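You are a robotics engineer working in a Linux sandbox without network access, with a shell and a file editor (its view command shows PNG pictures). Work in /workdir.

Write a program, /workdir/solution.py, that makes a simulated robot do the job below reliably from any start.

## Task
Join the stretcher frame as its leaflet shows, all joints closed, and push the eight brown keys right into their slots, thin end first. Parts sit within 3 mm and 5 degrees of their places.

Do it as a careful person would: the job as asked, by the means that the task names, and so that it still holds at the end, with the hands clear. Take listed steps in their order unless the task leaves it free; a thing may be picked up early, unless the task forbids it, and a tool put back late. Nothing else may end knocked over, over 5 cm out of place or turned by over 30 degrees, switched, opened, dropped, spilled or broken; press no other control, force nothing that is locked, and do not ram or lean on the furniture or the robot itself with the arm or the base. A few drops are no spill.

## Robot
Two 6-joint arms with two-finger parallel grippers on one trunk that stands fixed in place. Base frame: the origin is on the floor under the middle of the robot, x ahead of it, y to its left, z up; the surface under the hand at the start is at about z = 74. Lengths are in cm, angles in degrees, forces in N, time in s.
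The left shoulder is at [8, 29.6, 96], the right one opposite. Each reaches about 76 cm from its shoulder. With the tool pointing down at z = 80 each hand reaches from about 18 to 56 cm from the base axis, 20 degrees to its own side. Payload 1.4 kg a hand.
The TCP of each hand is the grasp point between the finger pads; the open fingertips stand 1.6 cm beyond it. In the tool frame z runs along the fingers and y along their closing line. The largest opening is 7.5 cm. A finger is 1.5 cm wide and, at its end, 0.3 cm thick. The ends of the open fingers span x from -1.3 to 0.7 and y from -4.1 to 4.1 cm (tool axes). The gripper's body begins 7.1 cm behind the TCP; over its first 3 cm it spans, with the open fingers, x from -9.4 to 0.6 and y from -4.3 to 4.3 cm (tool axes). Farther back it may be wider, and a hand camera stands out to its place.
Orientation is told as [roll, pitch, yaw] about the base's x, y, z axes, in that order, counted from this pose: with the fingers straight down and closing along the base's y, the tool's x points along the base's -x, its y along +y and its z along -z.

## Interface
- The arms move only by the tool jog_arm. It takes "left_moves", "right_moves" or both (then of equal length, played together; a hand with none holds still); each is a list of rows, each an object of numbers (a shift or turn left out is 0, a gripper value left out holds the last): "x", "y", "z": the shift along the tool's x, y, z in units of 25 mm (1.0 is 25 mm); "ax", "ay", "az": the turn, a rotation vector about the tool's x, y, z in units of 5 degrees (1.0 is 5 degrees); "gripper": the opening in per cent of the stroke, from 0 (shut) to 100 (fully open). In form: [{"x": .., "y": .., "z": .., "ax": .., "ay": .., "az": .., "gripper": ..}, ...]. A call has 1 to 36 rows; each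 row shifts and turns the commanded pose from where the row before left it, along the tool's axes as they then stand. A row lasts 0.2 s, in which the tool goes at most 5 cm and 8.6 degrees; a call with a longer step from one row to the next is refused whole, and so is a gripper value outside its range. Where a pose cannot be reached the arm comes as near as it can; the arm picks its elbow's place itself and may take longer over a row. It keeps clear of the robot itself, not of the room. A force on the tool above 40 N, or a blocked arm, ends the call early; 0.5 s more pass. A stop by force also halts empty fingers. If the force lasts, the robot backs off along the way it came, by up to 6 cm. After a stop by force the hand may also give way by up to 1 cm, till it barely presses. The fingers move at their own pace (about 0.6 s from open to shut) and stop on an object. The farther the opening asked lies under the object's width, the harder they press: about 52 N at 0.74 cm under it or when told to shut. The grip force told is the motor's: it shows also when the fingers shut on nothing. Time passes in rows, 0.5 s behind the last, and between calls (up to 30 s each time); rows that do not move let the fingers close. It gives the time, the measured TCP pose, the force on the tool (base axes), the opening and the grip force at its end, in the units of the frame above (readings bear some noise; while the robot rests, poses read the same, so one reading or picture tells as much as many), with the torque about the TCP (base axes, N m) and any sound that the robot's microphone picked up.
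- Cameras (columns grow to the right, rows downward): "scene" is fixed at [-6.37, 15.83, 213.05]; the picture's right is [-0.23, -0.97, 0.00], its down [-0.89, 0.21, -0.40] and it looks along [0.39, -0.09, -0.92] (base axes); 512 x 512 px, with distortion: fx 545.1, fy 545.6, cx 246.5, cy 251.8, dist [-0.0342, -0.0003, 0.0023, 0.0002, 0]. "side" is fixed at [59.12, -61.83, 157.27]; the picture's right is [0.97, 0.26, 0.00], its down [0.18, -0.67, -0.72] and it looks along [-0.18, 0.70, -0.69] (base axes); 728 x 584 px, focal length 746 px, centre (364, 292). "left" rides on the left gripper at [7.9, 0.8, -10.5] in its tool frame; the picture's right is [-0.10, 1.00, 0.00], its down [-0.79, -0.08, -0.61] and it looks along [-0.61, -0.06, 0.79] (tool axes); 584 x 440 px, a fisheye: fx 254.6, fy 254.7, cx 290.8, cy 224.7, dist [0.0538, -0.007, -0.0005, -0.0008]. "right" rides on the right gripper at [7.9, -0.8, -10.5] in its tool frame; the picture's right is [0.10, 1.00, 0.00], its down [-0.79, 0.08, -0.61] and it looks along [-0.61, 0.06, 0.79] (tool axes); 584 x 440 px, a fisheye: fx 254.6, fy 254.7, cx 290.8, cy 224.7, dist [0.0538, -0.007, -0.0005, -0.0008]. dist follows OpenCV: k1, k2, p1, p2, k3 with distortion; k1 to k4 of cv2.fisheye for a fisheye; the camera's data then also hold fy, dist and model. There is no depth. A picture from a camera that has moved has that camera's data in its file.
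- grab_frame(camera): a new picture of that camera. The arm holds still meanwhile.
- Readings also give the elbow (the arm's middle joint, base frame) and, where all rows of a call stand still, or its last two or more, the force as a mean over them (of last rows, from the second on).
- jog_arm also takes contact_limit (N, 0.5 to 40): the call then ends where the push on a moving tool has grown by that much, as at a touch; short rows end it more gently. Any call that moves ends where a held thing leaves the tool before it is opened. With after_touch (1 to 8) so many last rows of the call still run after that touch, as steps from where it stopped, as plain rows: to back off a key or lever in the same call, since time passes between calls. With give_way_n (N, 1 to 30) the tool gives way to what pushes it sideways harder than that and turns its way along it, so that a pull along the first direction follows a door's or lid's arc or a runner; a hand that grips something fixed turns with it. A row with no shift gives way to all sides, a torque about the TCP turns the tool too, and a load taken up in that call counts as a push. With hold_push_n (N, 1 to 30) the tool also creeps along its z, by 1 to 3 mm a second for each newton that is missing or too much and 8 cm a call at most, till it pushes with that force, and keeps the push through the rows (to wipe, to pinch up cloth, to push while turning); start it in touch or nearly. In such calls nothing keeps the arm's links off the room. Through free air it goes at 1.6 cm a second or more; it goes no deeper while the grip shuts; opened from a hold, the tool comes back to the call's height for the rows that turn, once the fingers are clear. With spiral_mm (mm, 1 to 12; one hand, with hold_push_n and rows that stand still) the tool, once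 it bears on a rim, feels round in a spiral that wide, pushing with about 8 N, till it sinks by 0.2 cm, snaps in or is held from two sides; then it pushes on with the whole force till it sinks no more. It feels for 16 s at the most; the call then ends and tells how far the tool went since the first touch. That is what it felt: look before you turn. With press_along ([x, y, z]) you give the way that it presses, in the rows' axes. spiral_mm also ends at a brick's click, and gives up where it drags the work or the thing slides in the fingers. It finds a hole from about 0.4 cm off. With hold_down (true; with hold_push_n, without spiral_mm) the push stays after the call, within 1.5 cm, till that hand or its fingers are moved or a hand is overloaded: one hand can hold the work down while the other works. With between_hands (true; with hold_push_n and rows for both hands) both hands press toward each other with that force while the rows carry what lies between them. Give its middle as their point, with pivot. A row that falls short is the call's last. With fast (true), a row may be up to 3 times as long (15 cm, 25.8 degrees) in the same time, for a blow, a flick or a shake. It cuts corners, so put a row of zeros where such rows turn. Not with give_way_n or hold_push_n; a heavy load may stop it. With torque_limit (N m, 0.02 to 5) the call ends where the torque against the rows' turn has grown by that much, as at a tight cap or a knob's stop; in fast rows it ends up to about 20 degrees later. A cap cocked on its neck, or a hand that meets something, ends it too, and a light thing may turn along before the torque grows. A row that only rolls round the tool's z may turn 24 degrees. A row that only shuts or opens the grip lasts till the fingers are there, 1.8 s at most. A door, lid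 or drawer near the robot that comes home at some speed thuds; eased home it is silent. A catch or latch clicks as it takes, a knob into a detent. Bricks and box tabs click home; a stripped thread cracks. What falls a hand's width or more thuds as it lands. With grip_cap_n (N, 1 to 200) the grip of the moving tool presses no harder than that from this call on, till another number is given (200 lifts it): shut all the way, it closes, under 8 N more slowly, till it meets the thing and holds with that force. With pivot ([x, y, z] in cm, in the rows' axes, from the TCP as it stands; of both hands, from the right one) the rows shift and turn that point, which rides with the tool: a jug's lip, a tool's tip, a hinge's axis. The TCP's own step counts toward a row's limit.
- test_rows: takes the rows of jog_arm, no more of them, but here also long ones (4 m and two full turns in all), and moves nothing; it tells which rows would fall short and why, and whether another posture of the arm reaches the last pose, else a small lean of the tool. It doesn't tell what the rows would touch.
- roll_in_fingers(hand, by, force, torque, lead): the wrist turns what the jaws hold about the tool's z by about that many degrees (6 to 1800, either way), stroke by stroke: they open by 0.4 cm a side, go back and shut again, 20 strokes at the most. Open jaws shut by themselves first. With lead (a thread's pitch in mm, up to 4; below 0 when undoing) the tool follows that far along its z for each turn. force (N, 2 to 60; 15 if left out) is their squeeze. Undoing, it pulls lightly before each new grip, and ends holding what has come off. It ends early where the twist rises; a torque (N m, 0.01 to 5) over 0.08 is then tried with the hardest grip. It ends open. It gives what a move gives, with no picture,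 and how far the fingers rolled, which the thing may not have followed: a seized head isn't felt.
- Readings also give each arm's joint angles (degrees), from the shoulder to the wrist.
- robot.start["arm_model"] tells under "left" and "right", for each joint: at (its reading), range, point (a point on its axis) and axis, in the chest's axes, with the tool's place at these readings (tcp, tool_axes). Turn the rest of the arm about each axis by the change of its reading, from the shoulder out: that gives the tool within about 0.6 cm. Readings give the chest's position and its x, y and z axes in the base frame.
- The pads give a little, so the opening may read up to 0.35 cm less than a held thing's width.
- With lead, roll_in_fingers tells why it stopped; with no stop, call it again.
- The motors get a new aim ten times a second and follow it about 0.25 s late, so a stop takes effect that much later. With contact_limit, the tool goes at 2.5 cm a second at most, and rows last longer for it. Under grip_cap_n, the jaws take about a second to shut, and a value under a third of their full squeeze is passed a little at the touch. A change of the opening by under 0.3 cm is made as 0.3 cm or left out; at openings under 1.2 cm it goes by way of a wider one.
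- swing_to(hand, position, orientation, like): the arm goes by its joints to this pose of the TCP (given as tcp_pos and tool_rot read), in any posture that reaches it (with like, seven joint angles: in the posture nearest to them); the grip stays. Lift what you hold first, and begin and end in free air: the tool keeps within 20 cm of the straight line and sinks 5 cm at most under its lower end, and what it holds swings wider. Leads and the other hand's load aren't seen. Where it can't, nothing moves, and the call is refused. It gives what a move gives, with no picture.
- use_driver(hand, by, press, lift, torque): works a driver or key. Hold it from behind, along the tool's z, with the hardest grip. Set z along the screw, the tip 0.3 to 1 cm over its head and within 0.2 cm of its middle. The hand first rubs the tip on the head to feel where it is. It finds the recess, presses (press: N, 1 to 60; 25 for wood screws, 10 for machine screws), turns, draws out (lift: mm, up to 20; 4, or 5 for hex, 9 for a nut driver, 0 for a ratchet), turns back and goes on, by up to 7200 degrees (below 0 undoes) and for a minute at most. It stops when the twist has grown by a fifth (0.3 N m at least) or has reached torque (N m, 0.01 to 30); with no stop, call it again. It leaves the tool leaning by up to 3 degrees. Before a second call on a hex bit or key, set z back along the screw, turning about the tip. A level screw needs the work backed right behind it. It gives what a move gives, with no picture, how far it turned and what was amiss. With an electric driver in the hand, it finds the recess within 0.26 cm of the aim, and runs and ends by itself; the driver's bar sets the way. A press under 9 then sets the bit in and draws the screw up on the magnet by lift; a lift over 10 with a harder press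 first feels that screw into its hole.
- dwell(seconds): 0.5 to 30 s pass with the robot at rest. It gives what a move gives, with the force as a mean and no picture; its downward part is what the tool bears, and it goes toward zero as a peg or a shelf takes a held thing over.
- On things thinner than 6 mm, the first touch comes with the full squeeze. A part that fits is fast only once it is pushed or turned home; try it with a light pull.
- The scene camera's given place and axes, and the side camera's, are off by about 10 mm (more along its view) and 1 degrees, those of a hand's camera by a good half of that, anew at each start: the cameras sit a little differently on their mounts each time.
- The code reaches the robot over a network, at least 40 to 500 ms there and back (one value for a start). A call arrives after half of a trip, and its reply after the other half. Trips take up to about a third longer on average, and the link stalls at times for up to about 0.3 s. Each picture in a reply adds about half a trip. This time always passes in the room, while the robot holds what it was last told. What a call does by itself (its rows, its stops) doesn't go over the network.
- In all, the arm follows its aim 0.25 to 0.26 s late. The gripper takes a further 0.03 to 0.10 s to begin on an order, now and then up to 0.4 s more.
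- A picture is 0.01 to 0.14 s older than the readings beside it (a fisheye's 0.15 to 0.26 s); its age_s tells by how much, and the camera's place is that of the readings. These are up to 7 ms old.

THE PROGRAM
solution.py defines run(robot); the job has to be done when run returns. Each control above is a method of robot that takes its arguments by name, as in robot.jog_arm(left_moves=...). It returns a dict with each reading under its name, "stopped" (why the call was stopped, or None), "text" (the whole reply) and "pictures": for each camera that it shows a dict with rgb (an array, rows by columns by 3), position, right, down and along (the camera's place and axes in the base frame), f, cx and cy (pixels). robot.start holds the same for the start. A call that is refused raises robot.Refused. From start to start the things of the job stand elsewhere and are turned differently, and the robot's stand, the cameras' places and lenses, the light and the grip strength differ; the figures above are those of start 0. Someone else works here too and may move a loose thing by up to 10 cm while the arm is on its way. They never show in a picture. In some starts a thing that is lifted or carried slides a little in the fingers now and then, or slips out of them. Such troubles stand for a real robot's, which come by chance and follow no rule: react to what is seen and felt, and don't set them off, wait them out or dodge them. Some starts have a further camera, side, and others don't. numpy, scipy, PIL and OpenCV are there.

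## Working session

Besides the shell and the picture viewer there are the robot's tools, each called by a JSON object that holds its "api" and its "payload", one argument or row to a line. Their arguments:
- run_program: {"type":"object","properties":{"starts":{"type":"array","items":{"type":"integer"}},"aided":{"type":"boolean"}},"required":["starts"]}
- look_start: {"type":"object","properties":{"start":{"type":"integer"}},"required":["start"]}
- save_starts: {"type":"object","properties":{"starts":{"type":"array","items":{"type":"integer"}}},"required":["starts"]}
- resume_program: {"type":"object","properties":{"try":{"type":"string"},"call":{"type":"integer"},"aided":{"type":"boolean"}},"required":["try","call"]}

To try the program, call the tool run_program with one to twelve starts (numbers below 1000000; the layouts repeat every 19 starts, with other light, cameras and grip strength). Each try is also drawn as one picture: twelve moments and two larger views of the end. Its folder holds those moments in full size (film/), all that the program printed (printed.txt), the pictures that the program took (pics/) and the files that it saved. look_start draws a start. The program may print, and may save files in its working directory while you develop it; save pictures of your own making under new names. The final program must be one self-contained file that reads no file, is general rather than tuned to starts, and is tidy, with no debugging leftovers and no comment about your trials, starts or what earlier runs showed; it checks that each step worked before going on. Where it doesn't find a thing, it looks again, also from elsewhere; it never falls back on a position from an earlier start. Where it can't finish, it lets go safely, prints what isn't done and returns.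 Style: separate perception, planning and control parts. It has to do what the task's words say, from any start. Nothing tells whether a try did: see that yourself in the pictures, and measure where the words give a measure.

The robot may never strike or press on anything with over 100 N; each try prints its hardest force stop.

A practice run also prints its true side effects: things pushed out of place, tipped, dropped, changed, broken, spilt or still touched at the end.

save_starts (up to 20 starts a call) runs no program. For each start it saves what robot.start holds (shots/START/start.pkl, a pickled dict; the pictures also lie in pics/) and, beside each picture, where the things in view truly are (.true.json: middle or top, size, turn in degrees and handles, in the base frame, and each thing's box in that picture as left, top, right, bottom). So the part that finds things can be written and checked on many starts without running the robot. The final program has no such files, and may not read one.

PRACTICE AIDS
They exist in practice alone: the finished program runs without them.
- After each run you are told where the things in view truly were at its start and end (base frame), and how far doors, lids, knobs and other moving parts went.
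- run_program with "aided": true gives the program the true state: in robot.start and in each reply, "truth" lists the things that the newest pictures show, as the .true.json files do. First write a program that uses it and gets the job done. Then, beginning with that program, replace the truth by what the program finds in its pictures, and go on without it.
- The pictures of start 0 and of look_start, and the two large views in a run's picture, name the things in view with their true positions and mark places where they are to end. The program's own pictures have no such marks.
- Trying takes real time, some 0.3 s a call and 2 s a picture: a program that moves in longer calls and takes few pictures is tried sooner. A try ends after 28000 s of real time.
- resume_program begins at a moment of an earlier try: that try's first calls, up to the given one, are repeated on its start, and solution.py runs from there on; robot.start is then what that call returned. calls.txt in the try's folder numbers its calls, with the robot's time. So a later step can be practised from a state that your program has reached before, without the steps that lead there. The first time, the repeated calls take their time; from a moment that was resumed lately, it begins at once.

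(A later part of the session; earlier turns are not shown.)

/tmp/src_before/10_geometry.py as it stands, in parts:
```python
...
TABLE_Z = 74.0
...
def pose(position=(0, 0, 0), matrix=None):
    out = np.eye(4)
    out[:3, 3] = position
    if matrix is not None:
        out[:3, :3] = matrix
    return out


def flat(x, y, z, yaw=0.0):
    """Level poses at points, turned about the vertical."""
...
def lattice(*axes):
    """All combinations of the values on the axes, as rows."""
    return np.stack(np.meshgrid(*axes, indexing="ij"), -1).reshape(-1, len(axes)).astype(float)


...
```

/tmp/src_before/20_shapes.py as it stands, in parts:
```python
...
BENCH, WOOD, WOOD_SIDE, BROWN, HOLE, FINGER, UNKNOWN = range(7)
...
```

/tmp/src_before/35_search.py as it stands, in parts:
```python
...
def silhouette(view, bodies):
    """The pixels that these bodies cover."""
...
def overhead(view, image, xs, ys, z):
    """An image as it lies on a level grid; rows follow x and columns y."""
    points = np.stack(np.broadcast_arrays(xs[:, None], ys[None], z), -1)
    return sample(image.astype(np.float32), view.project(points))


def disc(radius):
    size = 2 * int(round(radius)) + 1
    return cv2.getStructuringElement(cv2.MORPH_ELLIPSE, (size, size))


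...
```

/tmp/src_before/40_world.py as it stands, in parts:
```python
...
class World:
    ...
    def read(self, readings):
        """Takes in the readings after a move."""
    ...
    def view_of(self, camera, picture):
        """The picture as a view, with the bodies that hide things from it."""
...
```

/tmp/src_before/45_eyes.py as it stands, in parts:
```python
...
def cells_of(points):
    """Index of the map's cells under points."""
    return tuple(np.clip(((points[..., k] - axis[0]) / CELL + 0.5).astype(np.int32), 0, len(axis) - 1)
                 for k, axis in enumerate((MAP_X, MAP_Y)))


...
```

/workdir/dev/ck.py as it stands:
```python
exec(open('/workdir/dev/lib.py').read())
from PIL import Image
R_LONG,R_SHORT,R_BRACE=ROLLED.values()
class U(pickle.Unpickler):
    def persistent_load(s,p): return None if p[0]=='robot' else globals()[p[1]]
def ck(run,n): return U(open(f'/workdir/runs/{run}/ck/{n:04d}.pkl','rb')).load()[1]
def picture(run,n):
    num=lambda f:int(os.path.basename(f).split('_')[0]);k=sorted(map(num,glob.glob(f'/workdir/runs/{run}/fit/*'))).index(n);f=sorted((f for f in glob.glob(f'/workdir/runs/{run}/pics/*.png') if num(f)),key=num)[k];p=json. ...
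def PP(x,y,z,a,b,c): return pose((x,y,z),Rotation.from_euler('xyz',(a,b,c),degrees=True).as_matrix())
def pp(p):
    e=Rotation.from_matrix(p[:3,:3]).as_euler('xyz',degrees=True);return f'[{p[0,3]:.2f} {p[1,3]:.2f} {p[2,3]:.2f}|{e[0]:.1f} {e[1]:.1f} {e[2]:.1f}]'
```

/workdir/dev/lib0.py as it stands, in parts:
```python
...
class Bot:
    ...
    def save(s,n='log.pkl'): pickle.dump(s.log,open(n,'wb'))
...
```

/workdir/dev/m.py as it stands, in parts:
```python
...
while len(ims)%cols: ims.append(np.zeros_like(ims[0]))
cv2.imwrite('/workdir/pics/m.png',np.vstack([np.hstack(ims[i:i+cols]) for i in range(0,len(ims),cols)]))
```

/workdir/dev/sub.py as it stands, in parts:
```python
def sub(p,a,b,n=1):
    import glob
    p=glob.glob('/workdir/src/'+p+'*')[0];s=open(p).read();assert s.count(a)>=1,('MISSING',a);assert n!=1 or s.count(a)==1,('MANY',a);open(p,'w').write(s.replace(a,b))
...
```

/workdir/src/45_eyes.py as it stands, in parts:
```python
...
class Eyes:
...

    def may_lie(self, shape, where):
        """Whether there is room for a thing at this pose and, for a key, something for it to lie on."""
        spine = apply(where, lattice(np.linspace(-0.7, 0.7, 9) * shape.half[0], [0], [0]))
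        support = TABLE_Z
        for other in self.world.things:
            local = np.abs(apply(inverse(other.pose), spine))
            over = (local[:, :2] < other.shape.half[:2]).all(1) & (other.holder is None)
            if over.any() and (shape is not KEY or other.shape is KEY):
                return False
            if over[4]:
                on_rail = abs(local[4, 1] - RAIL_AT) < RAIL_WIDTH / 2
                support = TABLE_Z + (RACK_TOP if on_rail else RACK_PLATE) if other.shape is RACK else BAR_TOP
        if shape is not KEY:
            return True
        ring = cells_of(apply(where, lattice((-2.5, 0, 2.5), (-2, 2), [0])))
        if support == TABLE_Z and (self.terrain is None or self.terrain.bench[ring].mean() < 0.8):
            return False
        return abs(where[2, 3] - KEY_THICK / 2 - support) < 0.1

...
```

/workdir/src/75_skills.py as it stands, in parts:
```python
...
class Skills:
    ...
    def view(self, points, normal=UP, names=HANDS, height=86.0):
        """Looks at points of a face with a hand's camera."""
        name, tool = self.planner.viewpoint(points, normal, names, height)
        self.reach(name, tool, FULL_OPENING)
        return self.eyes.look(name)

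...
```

View /workdir/pics/m2.png

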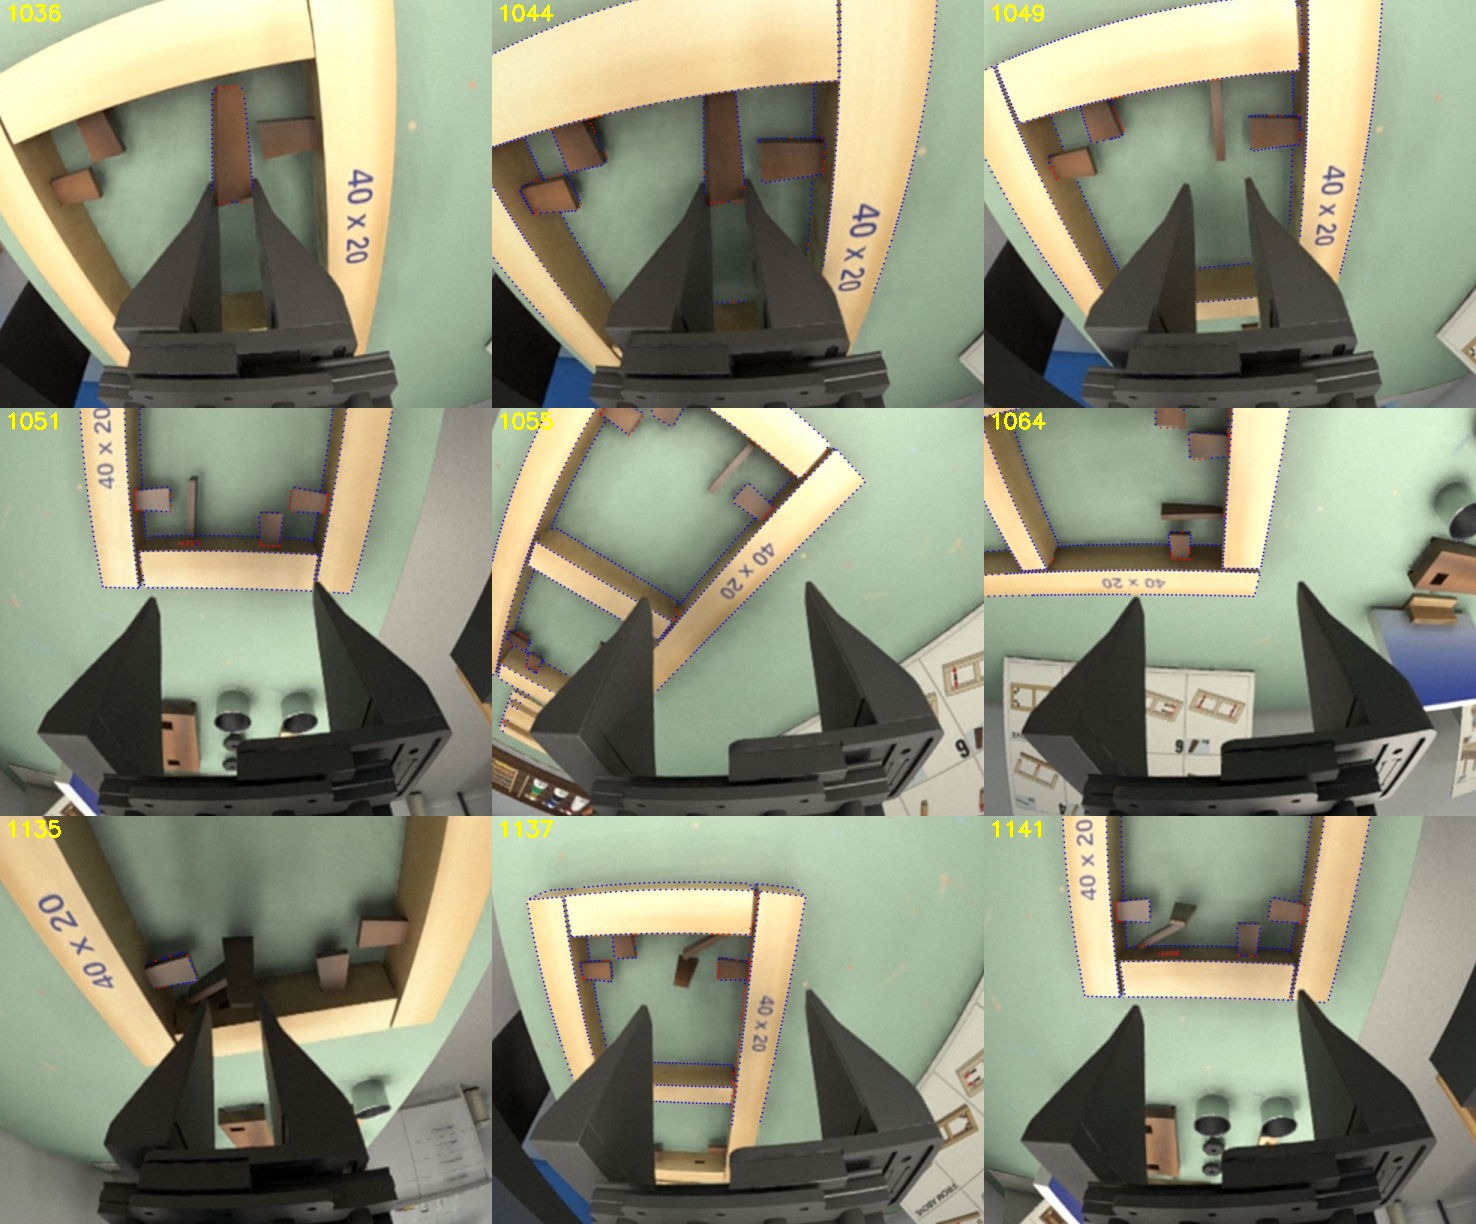

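```bash
cd /workdir && rm -rf /tmp/src_before && cp -r src /tmp/src_before && cat dev/sub.py && grep -n "\.holds(" src/*.py; sed -n '/^class Colours/,/^class\|^def /p' src/30_edges.py | head -60; cat > /tmp/e.py <<'E'
exec(open('/workdir/dev/sub.py').read())
sub('45','''    def may_lie(self, shape, where):''','''    def stray(self, view, key):
        """The rough pose of a brown patch near a lost key's last place: the key, if it leans or stands on its edge."""
        step, height = 0.1, TABLE_Z + 0.9
        xs, ys = key.pose[:2, 3, None] + np.arange(-10, 10, step)
        cells = lattice(xs, ys, [height])
        known = silhouette(view, [body for body in view.bodies if body.shape.material[0] != WOOD])
        brown = view.colours.key * (cv2.dilate(known, disc(3)) == 0) * view.usable
        brown = (overhead(view, brown, xs, ys, height) > 0.5) & self.terrain.bench[cells_of(cells)].reshape(len(xs), -1)
        count, labels = cv2.connectedComponents(cv2.morphologyEx(brown.astype(np.uint8), cv2.MORPH_OPEN, disc(1)))
        patch = max((cells[labels.ravel() == k] for k in range(1, count)), key=len, default=())
        if not 1.3 < len(patch) * step ** 2 < 18:
            return None
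        axis = np.linalg.eigh(np.cov(patch[:, :2].T))[1][:, 1]
        return flat(*patch.mean(0), np.degrees(np.arctan2(axis[1], axis[0])))

    def may_lie(self, shape, where):''')
E
python3 /tmp/e.py; cat > /tmp/a.py <<'E'
exec(open('/workdir/dev/ck.py').read())
import os
ims=[]
for run,ns in (('032_start3',(1049,1051,1055,1064,1135,1137,1141,864,868,878,1018)),('031_start13',(1435,1437,1441,1447,1451,1453))):
  for n in ns:
    if not os.path.exists(f'/workdir/runs/{run}/ck/{n:04d}.pkl'): continue
    J=ck(run,n);p,cam=picture(run,n)
    v=J.world.view_of(cam,p)
    for k in J.world.keys:
        if k.lost:
            s=J.eyes.stray(v,k);print(run,n,pp(k.pose),'->',None if s is None else pp(s))
    im=p['rgb'].copy();im[v.colours.key>.5]=(255,0,0);cv2.putText(im,str(n),(5,20),0,.7,(255,255,0),2);ims.append(im[:400,60:520])
while len(ims)%4: ims.append(ims[0]*0)
Image.fromarray(np.vstack([np.hstack(ims[i:i+4]) for i in range(0,len(ims),4)])).resize((1380,int(len(ims)/4*300))).save('/workdir/pics/m.png')
E
python3 /tmp/a.py
```

```text
def sub(p,a,b,n=1):
    import glob
    p=glob.glob('/workdir/src/'+p+'*')[0];s=open(p).read();assert s.count(a)>=1,('MISSING',a);assert n!=1 or s.count(a)==1,('MANY',a);open(p,'w').write(s.replace(a,b))
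def between(p,a,b,new):
    import glob
    p=glob.glob('/workdir/src/'+p+'*')[0];s=open(p).read();i=s.index(a);j=s.index(b,i) if b else len(s);open(p,'w').write(s[:i]+new+s[j:])
src/75_skills.py:495:            if slot.holds(thing):
class Colours:
    """Maps of how much each pixel looks like bench, pale wood or a brown key, judged against the bench's hue."""

    def __init__(self, view):
        smooth = cv2.GaussianBlur(view.rgb, (0, 0), 0.8)
        logs = np.log(smooth + 5)
        red, yellow = logs[..., 0] - logs[..., 1], logs[..., 1] - logs[..., 2]
        green = (red < -0.03) & (yellow > 0) & (smooth[..., 1] > 70) & view.usable
        counts, edges = np.histogram(red[green], np.arange(-0.35, 0, 0.02))
        green &= np.abs(red - edges[counts.argmax()] - 0.01) < 0.04
        if not green.any():
            green = view.usable
        red, yellow, bright = (image - np.median(image[green]) for image in (red, yellow, logs[..., 1]))
        lit = (ramp(smooth.max(2), 25, 50) * view.usable).astype(np.float32)
        self.bench = lit * ramp(-np.abs(red + 0.02), -0.13, -0.07) * ramp(yellow, -0.12, -0.06)
        self.wood = lit * ramp(red, 0.05, 0.12) * ramp(yellow + 0.1 * ramp(bright, 0.1, 0.25), -0.06, 0.02)
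        self.key = lit * ramp(red - 0.6 * yellow, 0.17, 0.24) * ramp(-bright, 0.0, 0.2) * (red < 0.6)


def align(view, bodies, group, spread, pivot):
032_start3 1049 [39.16 34.10 75.74|-0.1 0.6 85.9] -> [39.09 33.51 74.90|0.0 0.0 87.4]
032_start3 1051 [39.16 34.10 75.74|-0.1 0.6 85.9] -> [39.20 33.99 74.90|0.0 0.0 89.1]
032_start3 1055 [39.16 34.10 75.74|-0.1 0.6 85.9] -> [45.85 25.58 74.90|0.0 0.0 95.5]
032_start3 1064 [39.16 34.10 75.74|-0.1 0.6 85.9] -> [39.50 33.85 74.90|0.0 0.0 93.8]
032_start3 1135 [39.12 36.38 75.71|0.0 -0.0 80.0] -> None
032_start3 1135 [39.16 34.10 75.74|-0.1 0.6 85.9] -> None
032_start3 1137 [39.12 36.38 75.71|0.0 -0.0 80.0] -> [38.70 33.78 74.90|0.0 0.0 56.7]
032_start3 1137 [39.16 34.10 75.74|-0.1 0.6 85.9] -> [38.70 33.78 74.90|0.0 0.0 56.8]
032_start3 1141 [39.12 36.38 75.71|0.0 -0.0 80.0] -> [40.33 35.93 74.90|0.0 0.0 -146.1]
032_start3 1141 [39.16 34.10 75.74|-0.1 0.6 85.9] -> [40.34 35.91 74.90|0.0 0.0 -145.6]
032_start3 864 [39.20 3.75 75.70|-0.0 -0.0 -80.7] -> [39.21 7.18 74.90|0.0 0.0 89.0]
032_start3 868 [39.20 3.75 75.70|-0.0 -0.0 -80.7] -> [39.07 6.93 74.90|0.0 0.0 94.5]
032_start3 878 [39.20 3.75 75.70|-0.0 -0.0 -80.7] -> [39.16 7.04 74.90|0.0 0.0 94.8]
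032_start3 1018 [39.20 3.75 75.70|-0.0 -0.0 -80.7] -> [38.91 9.42 74.90|0.0 0.0 99.0]
032_start3 1018 [37.86 6.70 74.25|-0.0 -0.0 -88.0] -> [38.91 9.42 74.90|0.0 0.0 99.3]
031_start13 1435 [58.59 -34.26 74.65|0.1 -0.2 51.4] -> [55.66 -24.92 74.90|0.0 0.0 177.3]
031_start13 1437 [58.59 -34.26 74.65|0.1 -0.2 51.4] -> [61.93 -34.11 74.90|0.0 0.0 173.5]
031_start13 1441 [58.59 -34.26 74.65|0.1 -0.2 51.4] -> [55.23 -25.06 74.90|0.0 0.0 175.8]
031_start13 1447 [58.59 -34.26 74.65|0.1 -0.2 51.4] -> [62.03 -34.41 74.90|0.0 0.0 176.2]
031_start13 1451 [58.59 -34.26 74.65|0.1 -0.2 51.4] -> [61.66 -34.15 74.90|0.0 0.0 174.1]
031_start13 1453 [58.59 -34.26 74.65|0.1 -0.2 51.4] -> None
```

View /workdir/pics/m.png

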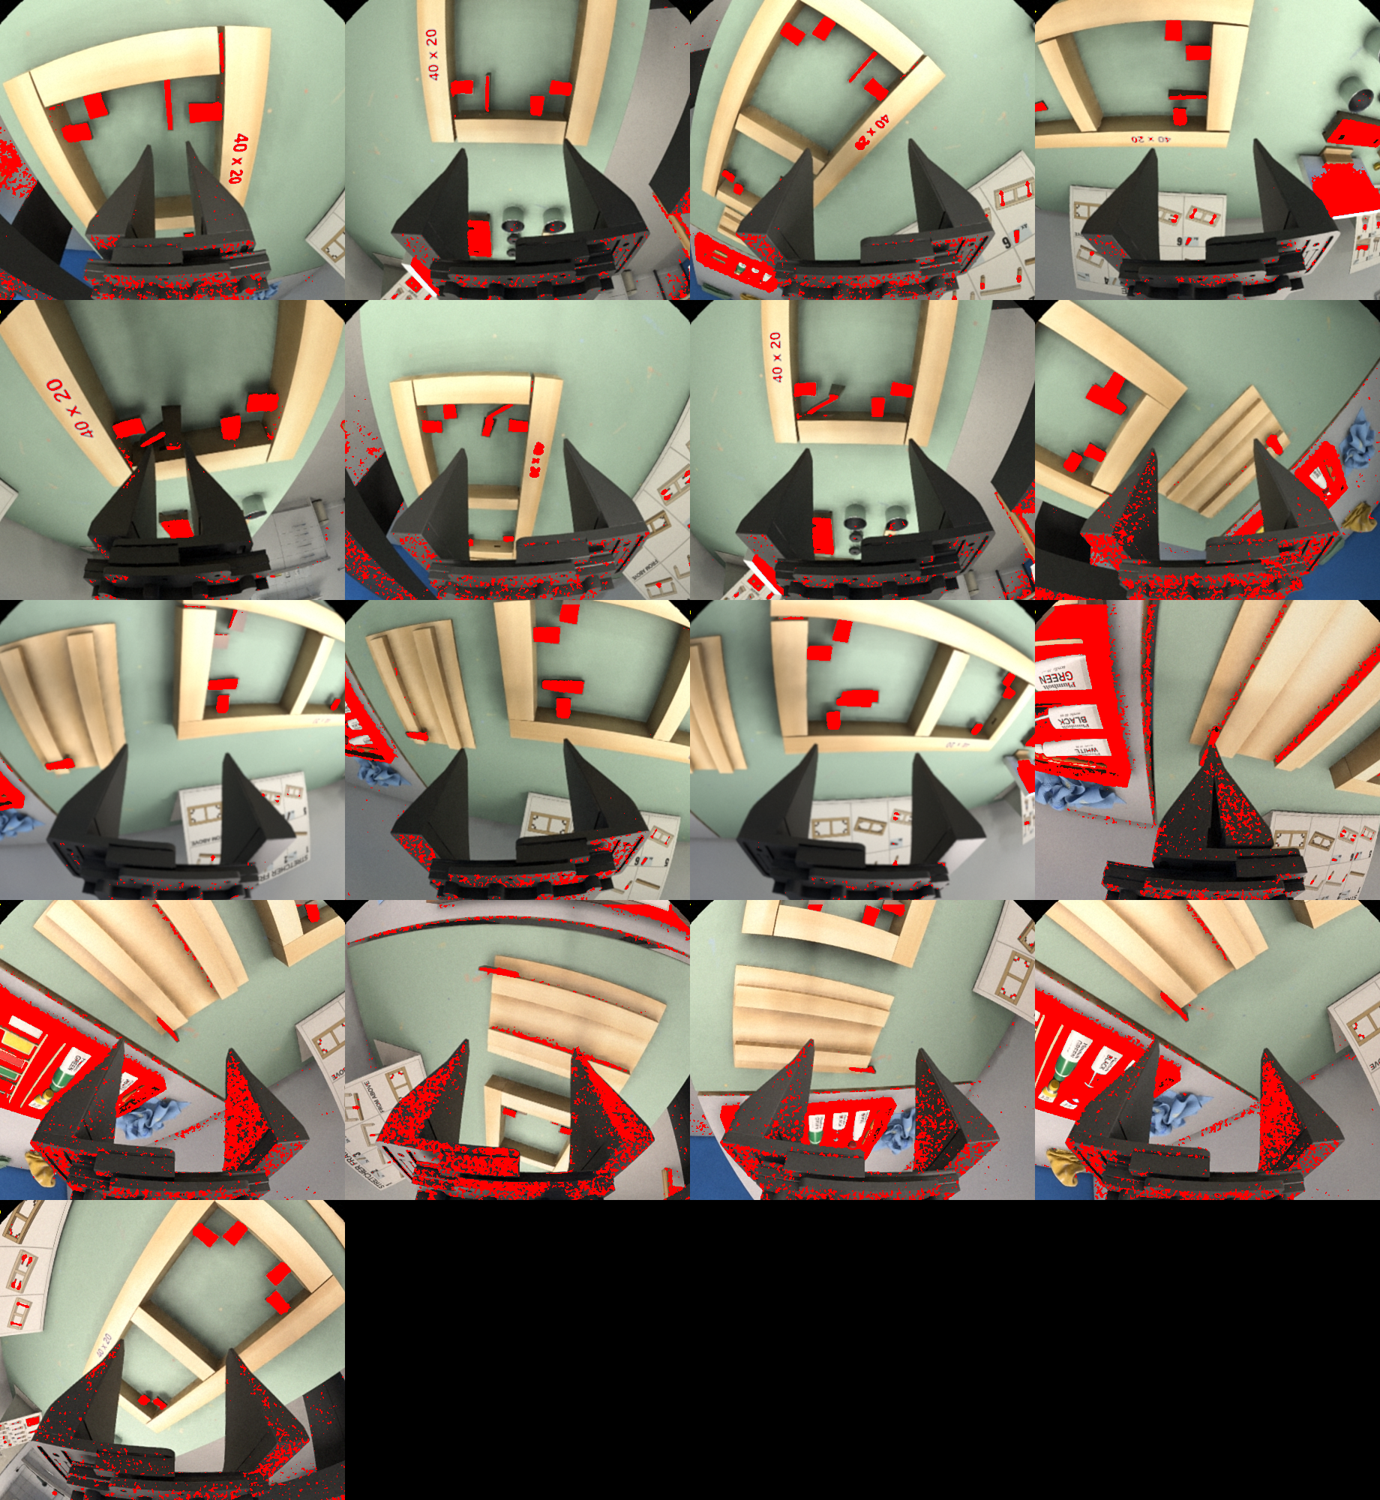

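```bash
cd /workdir && wc -l src/* && cat src/50_holds.py && cat src/55_space.py
```

```text
   142 src/10_geometry.py
    61 src/15_kinematics.py
   144 src/20_shapes.py
   290 src/30_edges.py
   141 src/35_search.py
   374 src/40_world.py
   216 src/45_eyes.py
   190 src/50_holds.py
   154 src/55_space.py
   271 src/60_plan.py
   114 src/65_frame.py
   130 src/70_arm.py
   512 src/75_skills.py
   270 src/80_job.py
  3009 total
# ======================================================================================
# Planning: the frame's layout and the ways to take hold of its parts
# ======================================================================================

FRAME_DEPTH = BAR_WIDTH + 2 * SHORT_HALF        # from the stamped bar's middle to the other long bar's
STAGING_GAP = TENON_LENGTH + 0.6                # how far from home a part is laid down before it is slid in
LEAST_WAIT = FRAME_DEPTH + 2 * STAGING_GAP      # where the other long bar leaves just enough room for that
KEY_HOME, KEY_ENTRY, KEY_READY = 2.4, 1.6, -1.2     # depths of a key's tip in its slot
KEY_CAUGHT = 0.22                                   # a tip that is seen this deep has found its slot
KEY_HELD = 1.2                                      # from here on the jaws can span the key and its bar
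KEY_SPAN = BAR_WIDTH + 2 * KEY_HALF - KEY_HOME
KEY_SLANT = 7.0                                 # the second key of a corner passes the first at this angle

SHALLOW, TIPPING = 1.3, 62.0    # a bar on its side is held this near its top, and let go at this tilt
PALM = lattice(np.linspace(-9.4, 0.6, 11), np.linspace(-4.3, 4.3, 7), [-6.8])       # in the tool frame
LENS = np.array([[7.9, 0.0, -10.5]])

# Homes in the stamped bar's frame; the slots of the short bars face inward.
SHORT_HOMES = [flat(side * CORNER_AT, FRAME_DEPTH / 2, 0, side * 90) for side in (1, -1)]
BRACE_HOMES = [flat(0, FRAME_DEPTH / 2, 0, yaw) for yaw in (90, -90)]
CLOSING_HOME = flat(0, FRAME_DEPTH, 0, 180)

Hold = namedtuple("Hold", "tool opening cost skew")
Zone = namedtuple("Zone", "pose half")


class Holds:
    """A family of tool poses in a part's frame, as arrays."""

    def __init__(self, holds):
        self.holds = holds
        self.tools, self.openings, self.costs, self.skews = (np.array(column) for column in zip(*holds))

    def __getitem__(self, index):
        return self.holds[index]


def tool_at(tip, flip, pitch, skew):
    """The tool with its fingertips about a point: pitched about its closing line, then skewed about the part's x."""
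    matrix = rot((skew, 0, 0)) @ rot((0, pitch, 0)) @ rot((0, 0, flip)) @ TOOL_DOWN
    return pose(tip - matrix @ (0.1, 0, 1.6), matrix)


def tip_drop(pitch, skew, opening):
    """How far the fingertips' lowest corner lies under their middle."""
    return 0.6 * abs(np.sin(np.radians(pitch))) + (opening / 2 + 0.3) * abs(np.sin(np.radians(skew)))


def headroom(shape, points):
    """How high the lowest of these points that lie over a bar is above it."""
    over = (np.abs(points[:, :2]) < shape.core[:2] + 0.3).all(1)
    return (points[over, 2] - shape.core[2]).min(initial=np.inf)


def bar_hold(shape, depth, at, flip, pitch, skew):
    """A hold with the fingertips this far under a bar's top, or as far as the hand's body and its camera allow.

    A skewed hold bears on the far top edge and low on the near face; the bar then rolls flat against the pads.
    """
    sine, cosine = np.sin(np.radians(abs(skew))), np.cos(np.radians(skew))
    opening = 2 * shape.core[1] * cosine + 2.7 * sine + (1.2 if skew else 1.6)
    height = shape.core[2] - depth + tip_drop(pitch, skew, opening)
    held = tool_at(np.array([at, 0, height]), flip, pitch, 0)
    lack = max(0.2 - headroom(shape, apply(held, PALM)), 1.8 - headroom(shape, apply(held, LENS)), 0)
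    aside = (0.35 - height) * np.tan(np.radians(skew))
    cost = 0.08 * abs(at) + (pitch / 30) ** 2 + (skew / 12) ** 2 + lack
    if depth - lack < (2.6 if skew else min(depth, 2.0)):
        cost = np.inf
    return Hold(tool_at(np.array([at, aside, height + lack]), flip, pitch, skew), opening, cost, skew)


def key_hold(flip, pitch, skew):
    """Keys are held by the head, with the fingertips hardly under their lower face."""
    tip = np.array([-2.0, 0, tip_drop(pitch, 0, 0) - 0.18])
    return Hold(tool_at(tip, flip, pitch, skew), 3.2, (pitch / 9) ** 2 + (skew / 12) ** 2, skew)


@functools.cache
def holds_for(shape):
    """The upright holds on a part, and all holds: those once for each skew, in the same order."""
    if shape is KEY:
        holds = [key_hold(flip, pitch, skew) for skew in (0, 8, -8, 16, -16, 23, -23)
                 for flip in (0, 180) for pitch in (0, 7, -7, 14, -14)]
    else:
        places = (0, 3, -3, 4.5, -4.5) if shape.kind is LONG else (0, 1.5, -1.5, 5, -5)
        shallow = [SHALLOW] * (shape is not shape.kind)
        holds = [bar_hold(shape, depth, at, flip, pitch, skew) for skew in (0, 8, -8, 15, -15, 21, -21)
                 for depth in [2 * shape.core[2] - (0.5 if skew else 0.7)] + shallow for at in places for flip in (0, 180)
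                 for pitch in (0, 12, -12, 24, -24, 35, -35, 45, -45)]
    return Holds([hold for hold in holds if not hold.skew]), Holds(holds)


@functools.cache
def hooks_for(shape):
    """Shut fingers laid over a bar's far top edge, or a tenon's, to draw it nearer."""
    edges = [(at, *shape.core[1:], flip) for flip in (0, 180)
             for at in ((0, 6, -6, 12, -12, 18, -18) if shape.kind is LONG else (0, 5.5, -5.5))]
    if shape.kind is not LONG:
        edges += [(at, *shape.corners[1, :, 1:].max(0), flip) for at, flip in ((8.3, 0), (-8.3, 180))]
    hooks = []
    for (at, half, top, flip), side, lean, pitch in itertools.product(edges, (1, -1), range(30, 63, 4),
                                                                      (0, 15, -15, 30, -30)):
        tool = tool_at(np.array([at, side * half, top]), flip, pitch, side * lean)
        tool = tool @ pose((0, 0.45 * np.sign(tool[2, 1]), 1.0))
        if headroom(shape, apply(tool, HAND_POINTS[HAND_POINTS[:, 2] < -1])) > 0.15:
            cost = (lean / 30) ** 2 + (pitch / 30) ** 2 + 0.06 * (shape.core[0] - abs(at))
            hooks.append(Hold(tool, 0.0, cost, side * lean))
    return Holds(hooks)


@functools.cache
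def key_touches():
    """Shut fingertips set on a key, to drag it."""
    return Holds([Hold(tool_at(np.array([at, 0, KEY_THICK / 2]), flip, pitch, skew), 0.0,
                       abs(at) + (pitch / 15) ** 2 + (skew / 15) ** 2, skew)
                  for at, flip, pitch, skew in lattice((0, -1.6, 1.6), range(0, 360, 45), (0, 15, -15), (0, 15, -15))])


def tipped(shape, side, angle):
    """How a bar moves, in its own frame, as it is tipped to one side over its lower edge."""
    edge = shape.core * (0, side, -1)
    return pose(edge, rot((-side * angle, 0, 0))) @ pose(-edge)


@functools.cache
def squeezes_for(corner):
    """Jaws across a key that is home and its bar, in the key's frame; corner is the side of a key to keep clear of."""
    holds = []
    for flip, pitch, skew in itertools.product((90, -90), (0, 12, -12, 22, -22), (0, 7, -7, 13, -13)):
        turn = flat(0, 0, 0, 90)
        tool = turn @ tool_at(np.zeros(3), flip - 90, pitch, skew)
        if tool[1, 0] * corner < 0 and tool[1, 2] * corner < -0.01:
            continue
        aside = -corner * (0.25 if tool[1, 0] * corner > 0 else 0.5)
        inner = -KEY_SPAN / 2 * tool[2, 1] * np.sign(tool[0, 1])
        tool = shifted(tool, (KEY_SPAN / 2 - KEY_HALF, aside, tip_drop(pitch, 0, 0) - 0.55 - inner))
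        holds.append(Hold(tool, 7.5, (pitch / 15) ** 2 + (skew / 7) ** 2 + abs(aside), skew))
    return Holds(holds)


class Slot:
    """A key slot. corner is the side, in the key's frame, on which the corner's first key stands (0: it is the first)."""

    def __init__(self, bar, at):
        self.bar, self.at = bar, at
        self.corner = np.sign(at) if bar.shape is SHORT else 0

    def key_at(self, depth, slanted=False):
        """The pose of a key whose tip is this deep in the slot."""
        tip = flat(self.at, BAR_WIDTH / 2 - depth, 0, -90 + slanted * self.corner * KEY_SLANT)
        return self.bar.pose @ tip @ pose((-KEY_HALF, 0, 0))

    def tip_of(self, key):
        """Where a key's tip is: its depth, and how far it is to the side and above."""
        return apply(inverse(self.key_at(0)) @ key.pose, (KEY_HALF, 0, 0)) - (KEY_HALF, 0, 0)

    def holds(self, key):
        depth, aside, above = self.tip_of(key)
        return KEY_CAUGHT < depth < KEY_HOME + 0.7 and abs(aside) < 0.7 and abs(above) < 0.6


def slots_of(longs, shorts):
    """The eight slots in the leaflet's order."""
    return ([Slot(bar, side * LONG_SLOT_AT) for bar in longs for side in (1, -1)]
            + [Slot(bar, side * SHORT_SLOT_AT) for bar in shorts for side in (1, -1)])


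@functools.cache
def footprint(shape):
    """Points that cover a part's underside."""
    points = []
    for block in shape.corners[shape.material != HOLE]:
        (x0, y0, z), (x1, y1, _) = block.min(0), block.max(0)
        points.append(lattice(np.linspace(x0, x1, int((x1 - x0) / 1.3) + 2), (y0, 0, y1), [z]))
    return np.vstack(points)


def zones_at(shape, where, margin=0.3):
    """The areas that must be free to lay a bar down at this pose: its own, and that of the fingers."""
    return [Zone(where, shape.half[:2] + margin), Zone(where, np.array([5.5, 3.6]) + margin)]


def within(points, zones):
    """For each row of points, whether any of them lies in a zone."""
    hit = np.zeros(points.shape[:-2], bool)
    for zone in zones:
        hit |= (np.abs(apply(inverse(zone.pose), points)[..., :2]) < zone.half).all(-1).any(-1)
    return hit


# ======================================================================================
# Planning: room for the hand, and paths through it
# ======================================================================================

LEAST_MARGIN = 2.0      # to the joints' limits, in a plan
BLOCKED = 8.0           # the cost of moving a part out of the way first
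LOW_LIFT = 1.3          # how high a part is carried over the bare bench
STAND_X, STAND_TOP = 16.0, 93.0     # the room that the robot's own stand takes


def hand_outline():
    """Points on the shut hand, and the side to which each one goes as the fingers open."""
    rows = []
    depths, *columns = np.array(FINGER_SECTIONS).T
    for (k, z), side in itertools.product(enumerate((1.6, 1.3, 0.9, 0.5, 0.1, -0.5, -1.1, -1.8, -2.5, -3.2, -3.8, -4.5, -5.2)), (1, -1)):
        x0, x1, inner, outer = (np.interp(z, depths, column) for column in columns)
        rows += [(x, side * outer, z, side) for x in np.linspace(x0, x1, 1 if k % 2 else int((x1 - x0) / 1.3) + 2)]
    body = lattice((-9.8, -6.2, -2.6, 1), (-4.7, -1.6, 1.6, 4.7), [-6.8], [0])
    wrist = lattice((-11, -4.5, 2), (-6, 0, 6), (-13, -21), [0])
    camera = lattice((6, 10.5), (-3, 0, 3), (-8.3, -14), [0])
    rows = np.vstack([rows, body, wrist, camera])
    return rows[:, :3], rows[:, 3:] * (0, 0.5, 0)


HAND_POINTS, HAND_SPREAD = hand_outline()


def hand_at(tools, openings):
    """Points on the hand at each pose."""
    local = HAND_POINTS + np.asarray(openings)[..., None, None] * HAND_SPREAD
    return local @ np.swapaxes(tools[..., :3, :3], -1, -2) + tools[..., None, :3, 3]


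def in_reach(hand, tools):
    """The poses, drawn toward the arm's base as far as its elbow and wrist need."""
    inward = unit((hand.kinematics.base - tools[..., :3, 3]) * (1, 1, 0))
    for _ in range(20):
        joints = hand.joints_for(tools)
        tools = shifted(tools, 0.4 * inward * ((joints[..., 2:3] < 39) | (joints[..., 3:4] > hand.kinematics.range[3, 1] - 2)))
    return tools


class Space:
    """Height maps of what is in the way: hard for what stays, soft for what may be there, loose for the parts."""

    def __init__(self, terrain, loose=(), fixed=(), shunned=()):
        self.bench, self.things, self.shunned = terrain.bench, list(loose), shunned
        self.soft = cv2.dilate(terrain.top, disc(2))
        self.hard = np.minimum(self.soft, SURE_HEIGHT)
        self.hard[MAP_X < STAND_X] = STAND_TOP
        self.loose = np.full_like(self.hard, TABLE_Z)
        self.labels = np.zeros(self.hard.shape, np.int32)
        for thing in fixed:
            self.draw(self.hard, thing, 0)
        for index, thing in enumerate(loose):
            self.draw(self.loose, thing, 1 << index)

    def draw(self, heights, thing, label):
        margin = 0 if thing.shape is RACK else 0.25
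        for block in apply(thing.pose, thing.shape.corners[thing.shape.material != HOLE]):
            hull = cv2.convexHull(np.stack(cells_of(block)[::-1], 1))
            mask = cv2.fillConvexPoly(np.zeros(heights.shape, np.uint8), hull, 1)
            mask = cv2.polylines(mask, [hull], True, 1, 2 if margin else 1) > 0
            heights[mask] = np.maximum(heights[mask], block[:, 2].max() + margin)
            self.labels[mask] |= label

    def rate(self, hand, tools, openings, least=LEAST_MARGIN):
        """The cost of having the tool at each pose, and the loose things that it would touch, as bits."""
        margins = np.minimum(hand.margins(tools), hand.margins(shifted(tools, 3 * UP)) + 1)
        cost, touched = np.full(margins.shape, np.inf), np.zeros(margins.shape, np.int32)
        ok = margins >= least
        points = hand_at(tools[ok], np.broadcast_to(openings, margins.shape)[ok])
        cells, z = cells_of(points), points[..., 2]
        touched[ok] = np.bitwise_or.reduce(np.where(z < self.loose[cells], self.labels[cells], 0), -1)
        doubtful = (z < self.soft[cells]).mean(-1)
        cost[ok] = np.where((z < self.hard[cells]).any(-1), np.inf,
                            2 * (doubtful > 0) + 20 * doubtful + (np.maximum(10 - margins[ok], 0) / 6) ** 2)
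        for failed in (tool for other, tool in self.shunned if other is hand):
            apart = np.abs(tools - failed)
            cost += 4 * np.exp(-apart[..., :2, 3].sum(-1) / 5 - apart[..., :3, :3].sum((-2, -1)))
        return cost + BLOCKED * (touched != 0), touched

    def rate_holds(self, hand, poses, holds, least=LEAST_MARGIN):
        """Like rate, for each of the holds on a part at each of the poses."""
        cost, touched = self.rate(hand, poses[..., None, :, :] @ holds.tools, holds.openings, least)
        return cost + holds.costs, touched

    def free_holds(self, hand, poses, holds):
        """The cost of the holds that touch nothing at these poses."""
        cost, touched = self.rate_holds(hand, poses, holds)
        return np.where(touched, np.inf, cost)

    def named(self, bits):
        return [thing for index, thing in enumerate(self.things) if bits >> index & 1]

    def room(self):
        """The distance from each cell to the nearest thing."""
        free = np.maximum(self.hard, self.loose) <= TABLE_Z
        return cv2.distanceTransform(free.astype(np.uint8), cv2.DIST_L2, 5) * CELL

    def rise(self, points, clearance, heights=None):
        """How far each row of points must rise to clear what lies under it."""
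        cells = cells_of(points)
        under = np.maximum(self.hard, self.loose)[cells] if heights is None else heights[cells]
        return (under + clearance - points[..., 2]).max(-1)

    def travel(self, hand, target, opening):
        """Poses for the empty hand on its way to the target, by its joints and over everything."""
        start, end = hand.joints, hand.kinematics.solve(hand.reading_for(target))
        count = int(max(np.abs(end - start).max() / 8, norm(target[:3, 3] - hand.tool[:3, 3]) / 3)) + 2
        tools = np.array([hand.tool_at(joints) for joints in np.linspace(start, end, count)])
        points = hand_at(tools, max(opening, hand.opening))
        way = np.r_[0, np.cumsum(np.linalg.norm(np.diff(tools[:, :3, 3], axis=0), axis=1))]
        doubt = np.minimum(self.rise(points, 1.0, self.soft), np.minimum(way, way[-1] - way))
        lifts = maximum_filter1d(np.maximum(self.rise(points, 1.5), 0), 3)
        return list(in_reach(hand, shifted(tools, np.maximum(lifts, doubt)[:, None] * UP))) + [target]

    def carry(self, hand, thing, goal):
        """Poses for the hand that take the thing in it to right above a goal, or None if there is no way."""
        to_tool, start = inverse(thing.grip), thing.pose
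        base = hand.kinematics.base
        first, last = hand.joints, hand.joints_for(goal @ to_tool)
        expected = (last - first)[[0, 5]] @ hand.kinematics.axes[[0, 5], 2]
        turn = expected + wrap(yaw_of(goal) - yaw_of(start) - expected)
        tilt = rot_vector(level(start, 0)[:3, :3].T @ start[:3, :3])
        ends = np.array([start[:2, 3], goal[:2, 3]])
        vias = [ends.mean(0)] + list(base[:2] + lattice((30, 36, 42), (-18, -12, -6, 0, 6)) * (1, np.sign(base[1])))
        sway = 1.0 + 0.12 * np.abs(footprint(thing.shape)[:, 0])
        options = []
        for via, care in itertools.product(vias, (1, 0)):
            legs = np.linalg.norm(ends - via, axis=1)
            spin = abs(turn) / 6
            for share in (0, 1) if via is not vias[0] else (0,):
                marks = np.cumsum([0, legs[0] + spin * (1 - share) / 2, spin * share, legs[1] + spin * (1 - share) / 2])
                marks += np.arange(4) * 1e-3
                steps = np.linspace(0, marks[-1], int(marks[-1] / 1.5) + 2)
                x, y = (np.interp(steps, marks, (a, b, b, c)) for a, b, c in zip(ends[0], via, ends[1]))
                yaw = yaw_of(start) + turn * np.interp(steps, marks, (0, (1 - share) / 2, (1 + share) / 2, 1))
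                tilts = Rotation.from_rotvec(np.outer(1 - steps / marks[-1], tilt), degrees=True).as_matrix()
                poses = flat(x, y, TABLE_Z, yaw)
                poses[:, :3, :3] = poses[:, :3, :3] @ tilts
                load = apply(poses, footprint(thing.shape))
                over = np.maximum(self.hard, self.loose)[cells_of(load)] > TABLE_Z
                lifts = np.maximum(self.rise(load, LOW_LIFT + care * over * sway), self.rise(hand_at(poses @ to_tool, hand.opening), 0.9))
                lifts = maximum_filter1d(lifts, 5)
                lifts[0], lifts[-1] = (max(lift, p[2, 3] + 0.8 - TABLE_Z) for lift, p in zip(lifts[[0, -1]], (start, goal)))
                tools = shifted(poses, lifts[:, None] * UP) @ to_tool
                doubt = (self.rise(load + lifts[:, None, None] * UP, 0, self.soft) > 0).sum()
                smooth = np.abs(np.diff(hand.joints_for(tools), axis=0)).max() < 40
                if smooth and hand.margins(tools).min() >= -1 and load[..., 0].min() > STAND_X + 2:
                    options.append((marks[-1] + 6 * lifts.max() + 30 * doubt + 25 * (1 - care), list(tools)))
        return min(options, key=lambda option: option[0])[1] if options else None
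```

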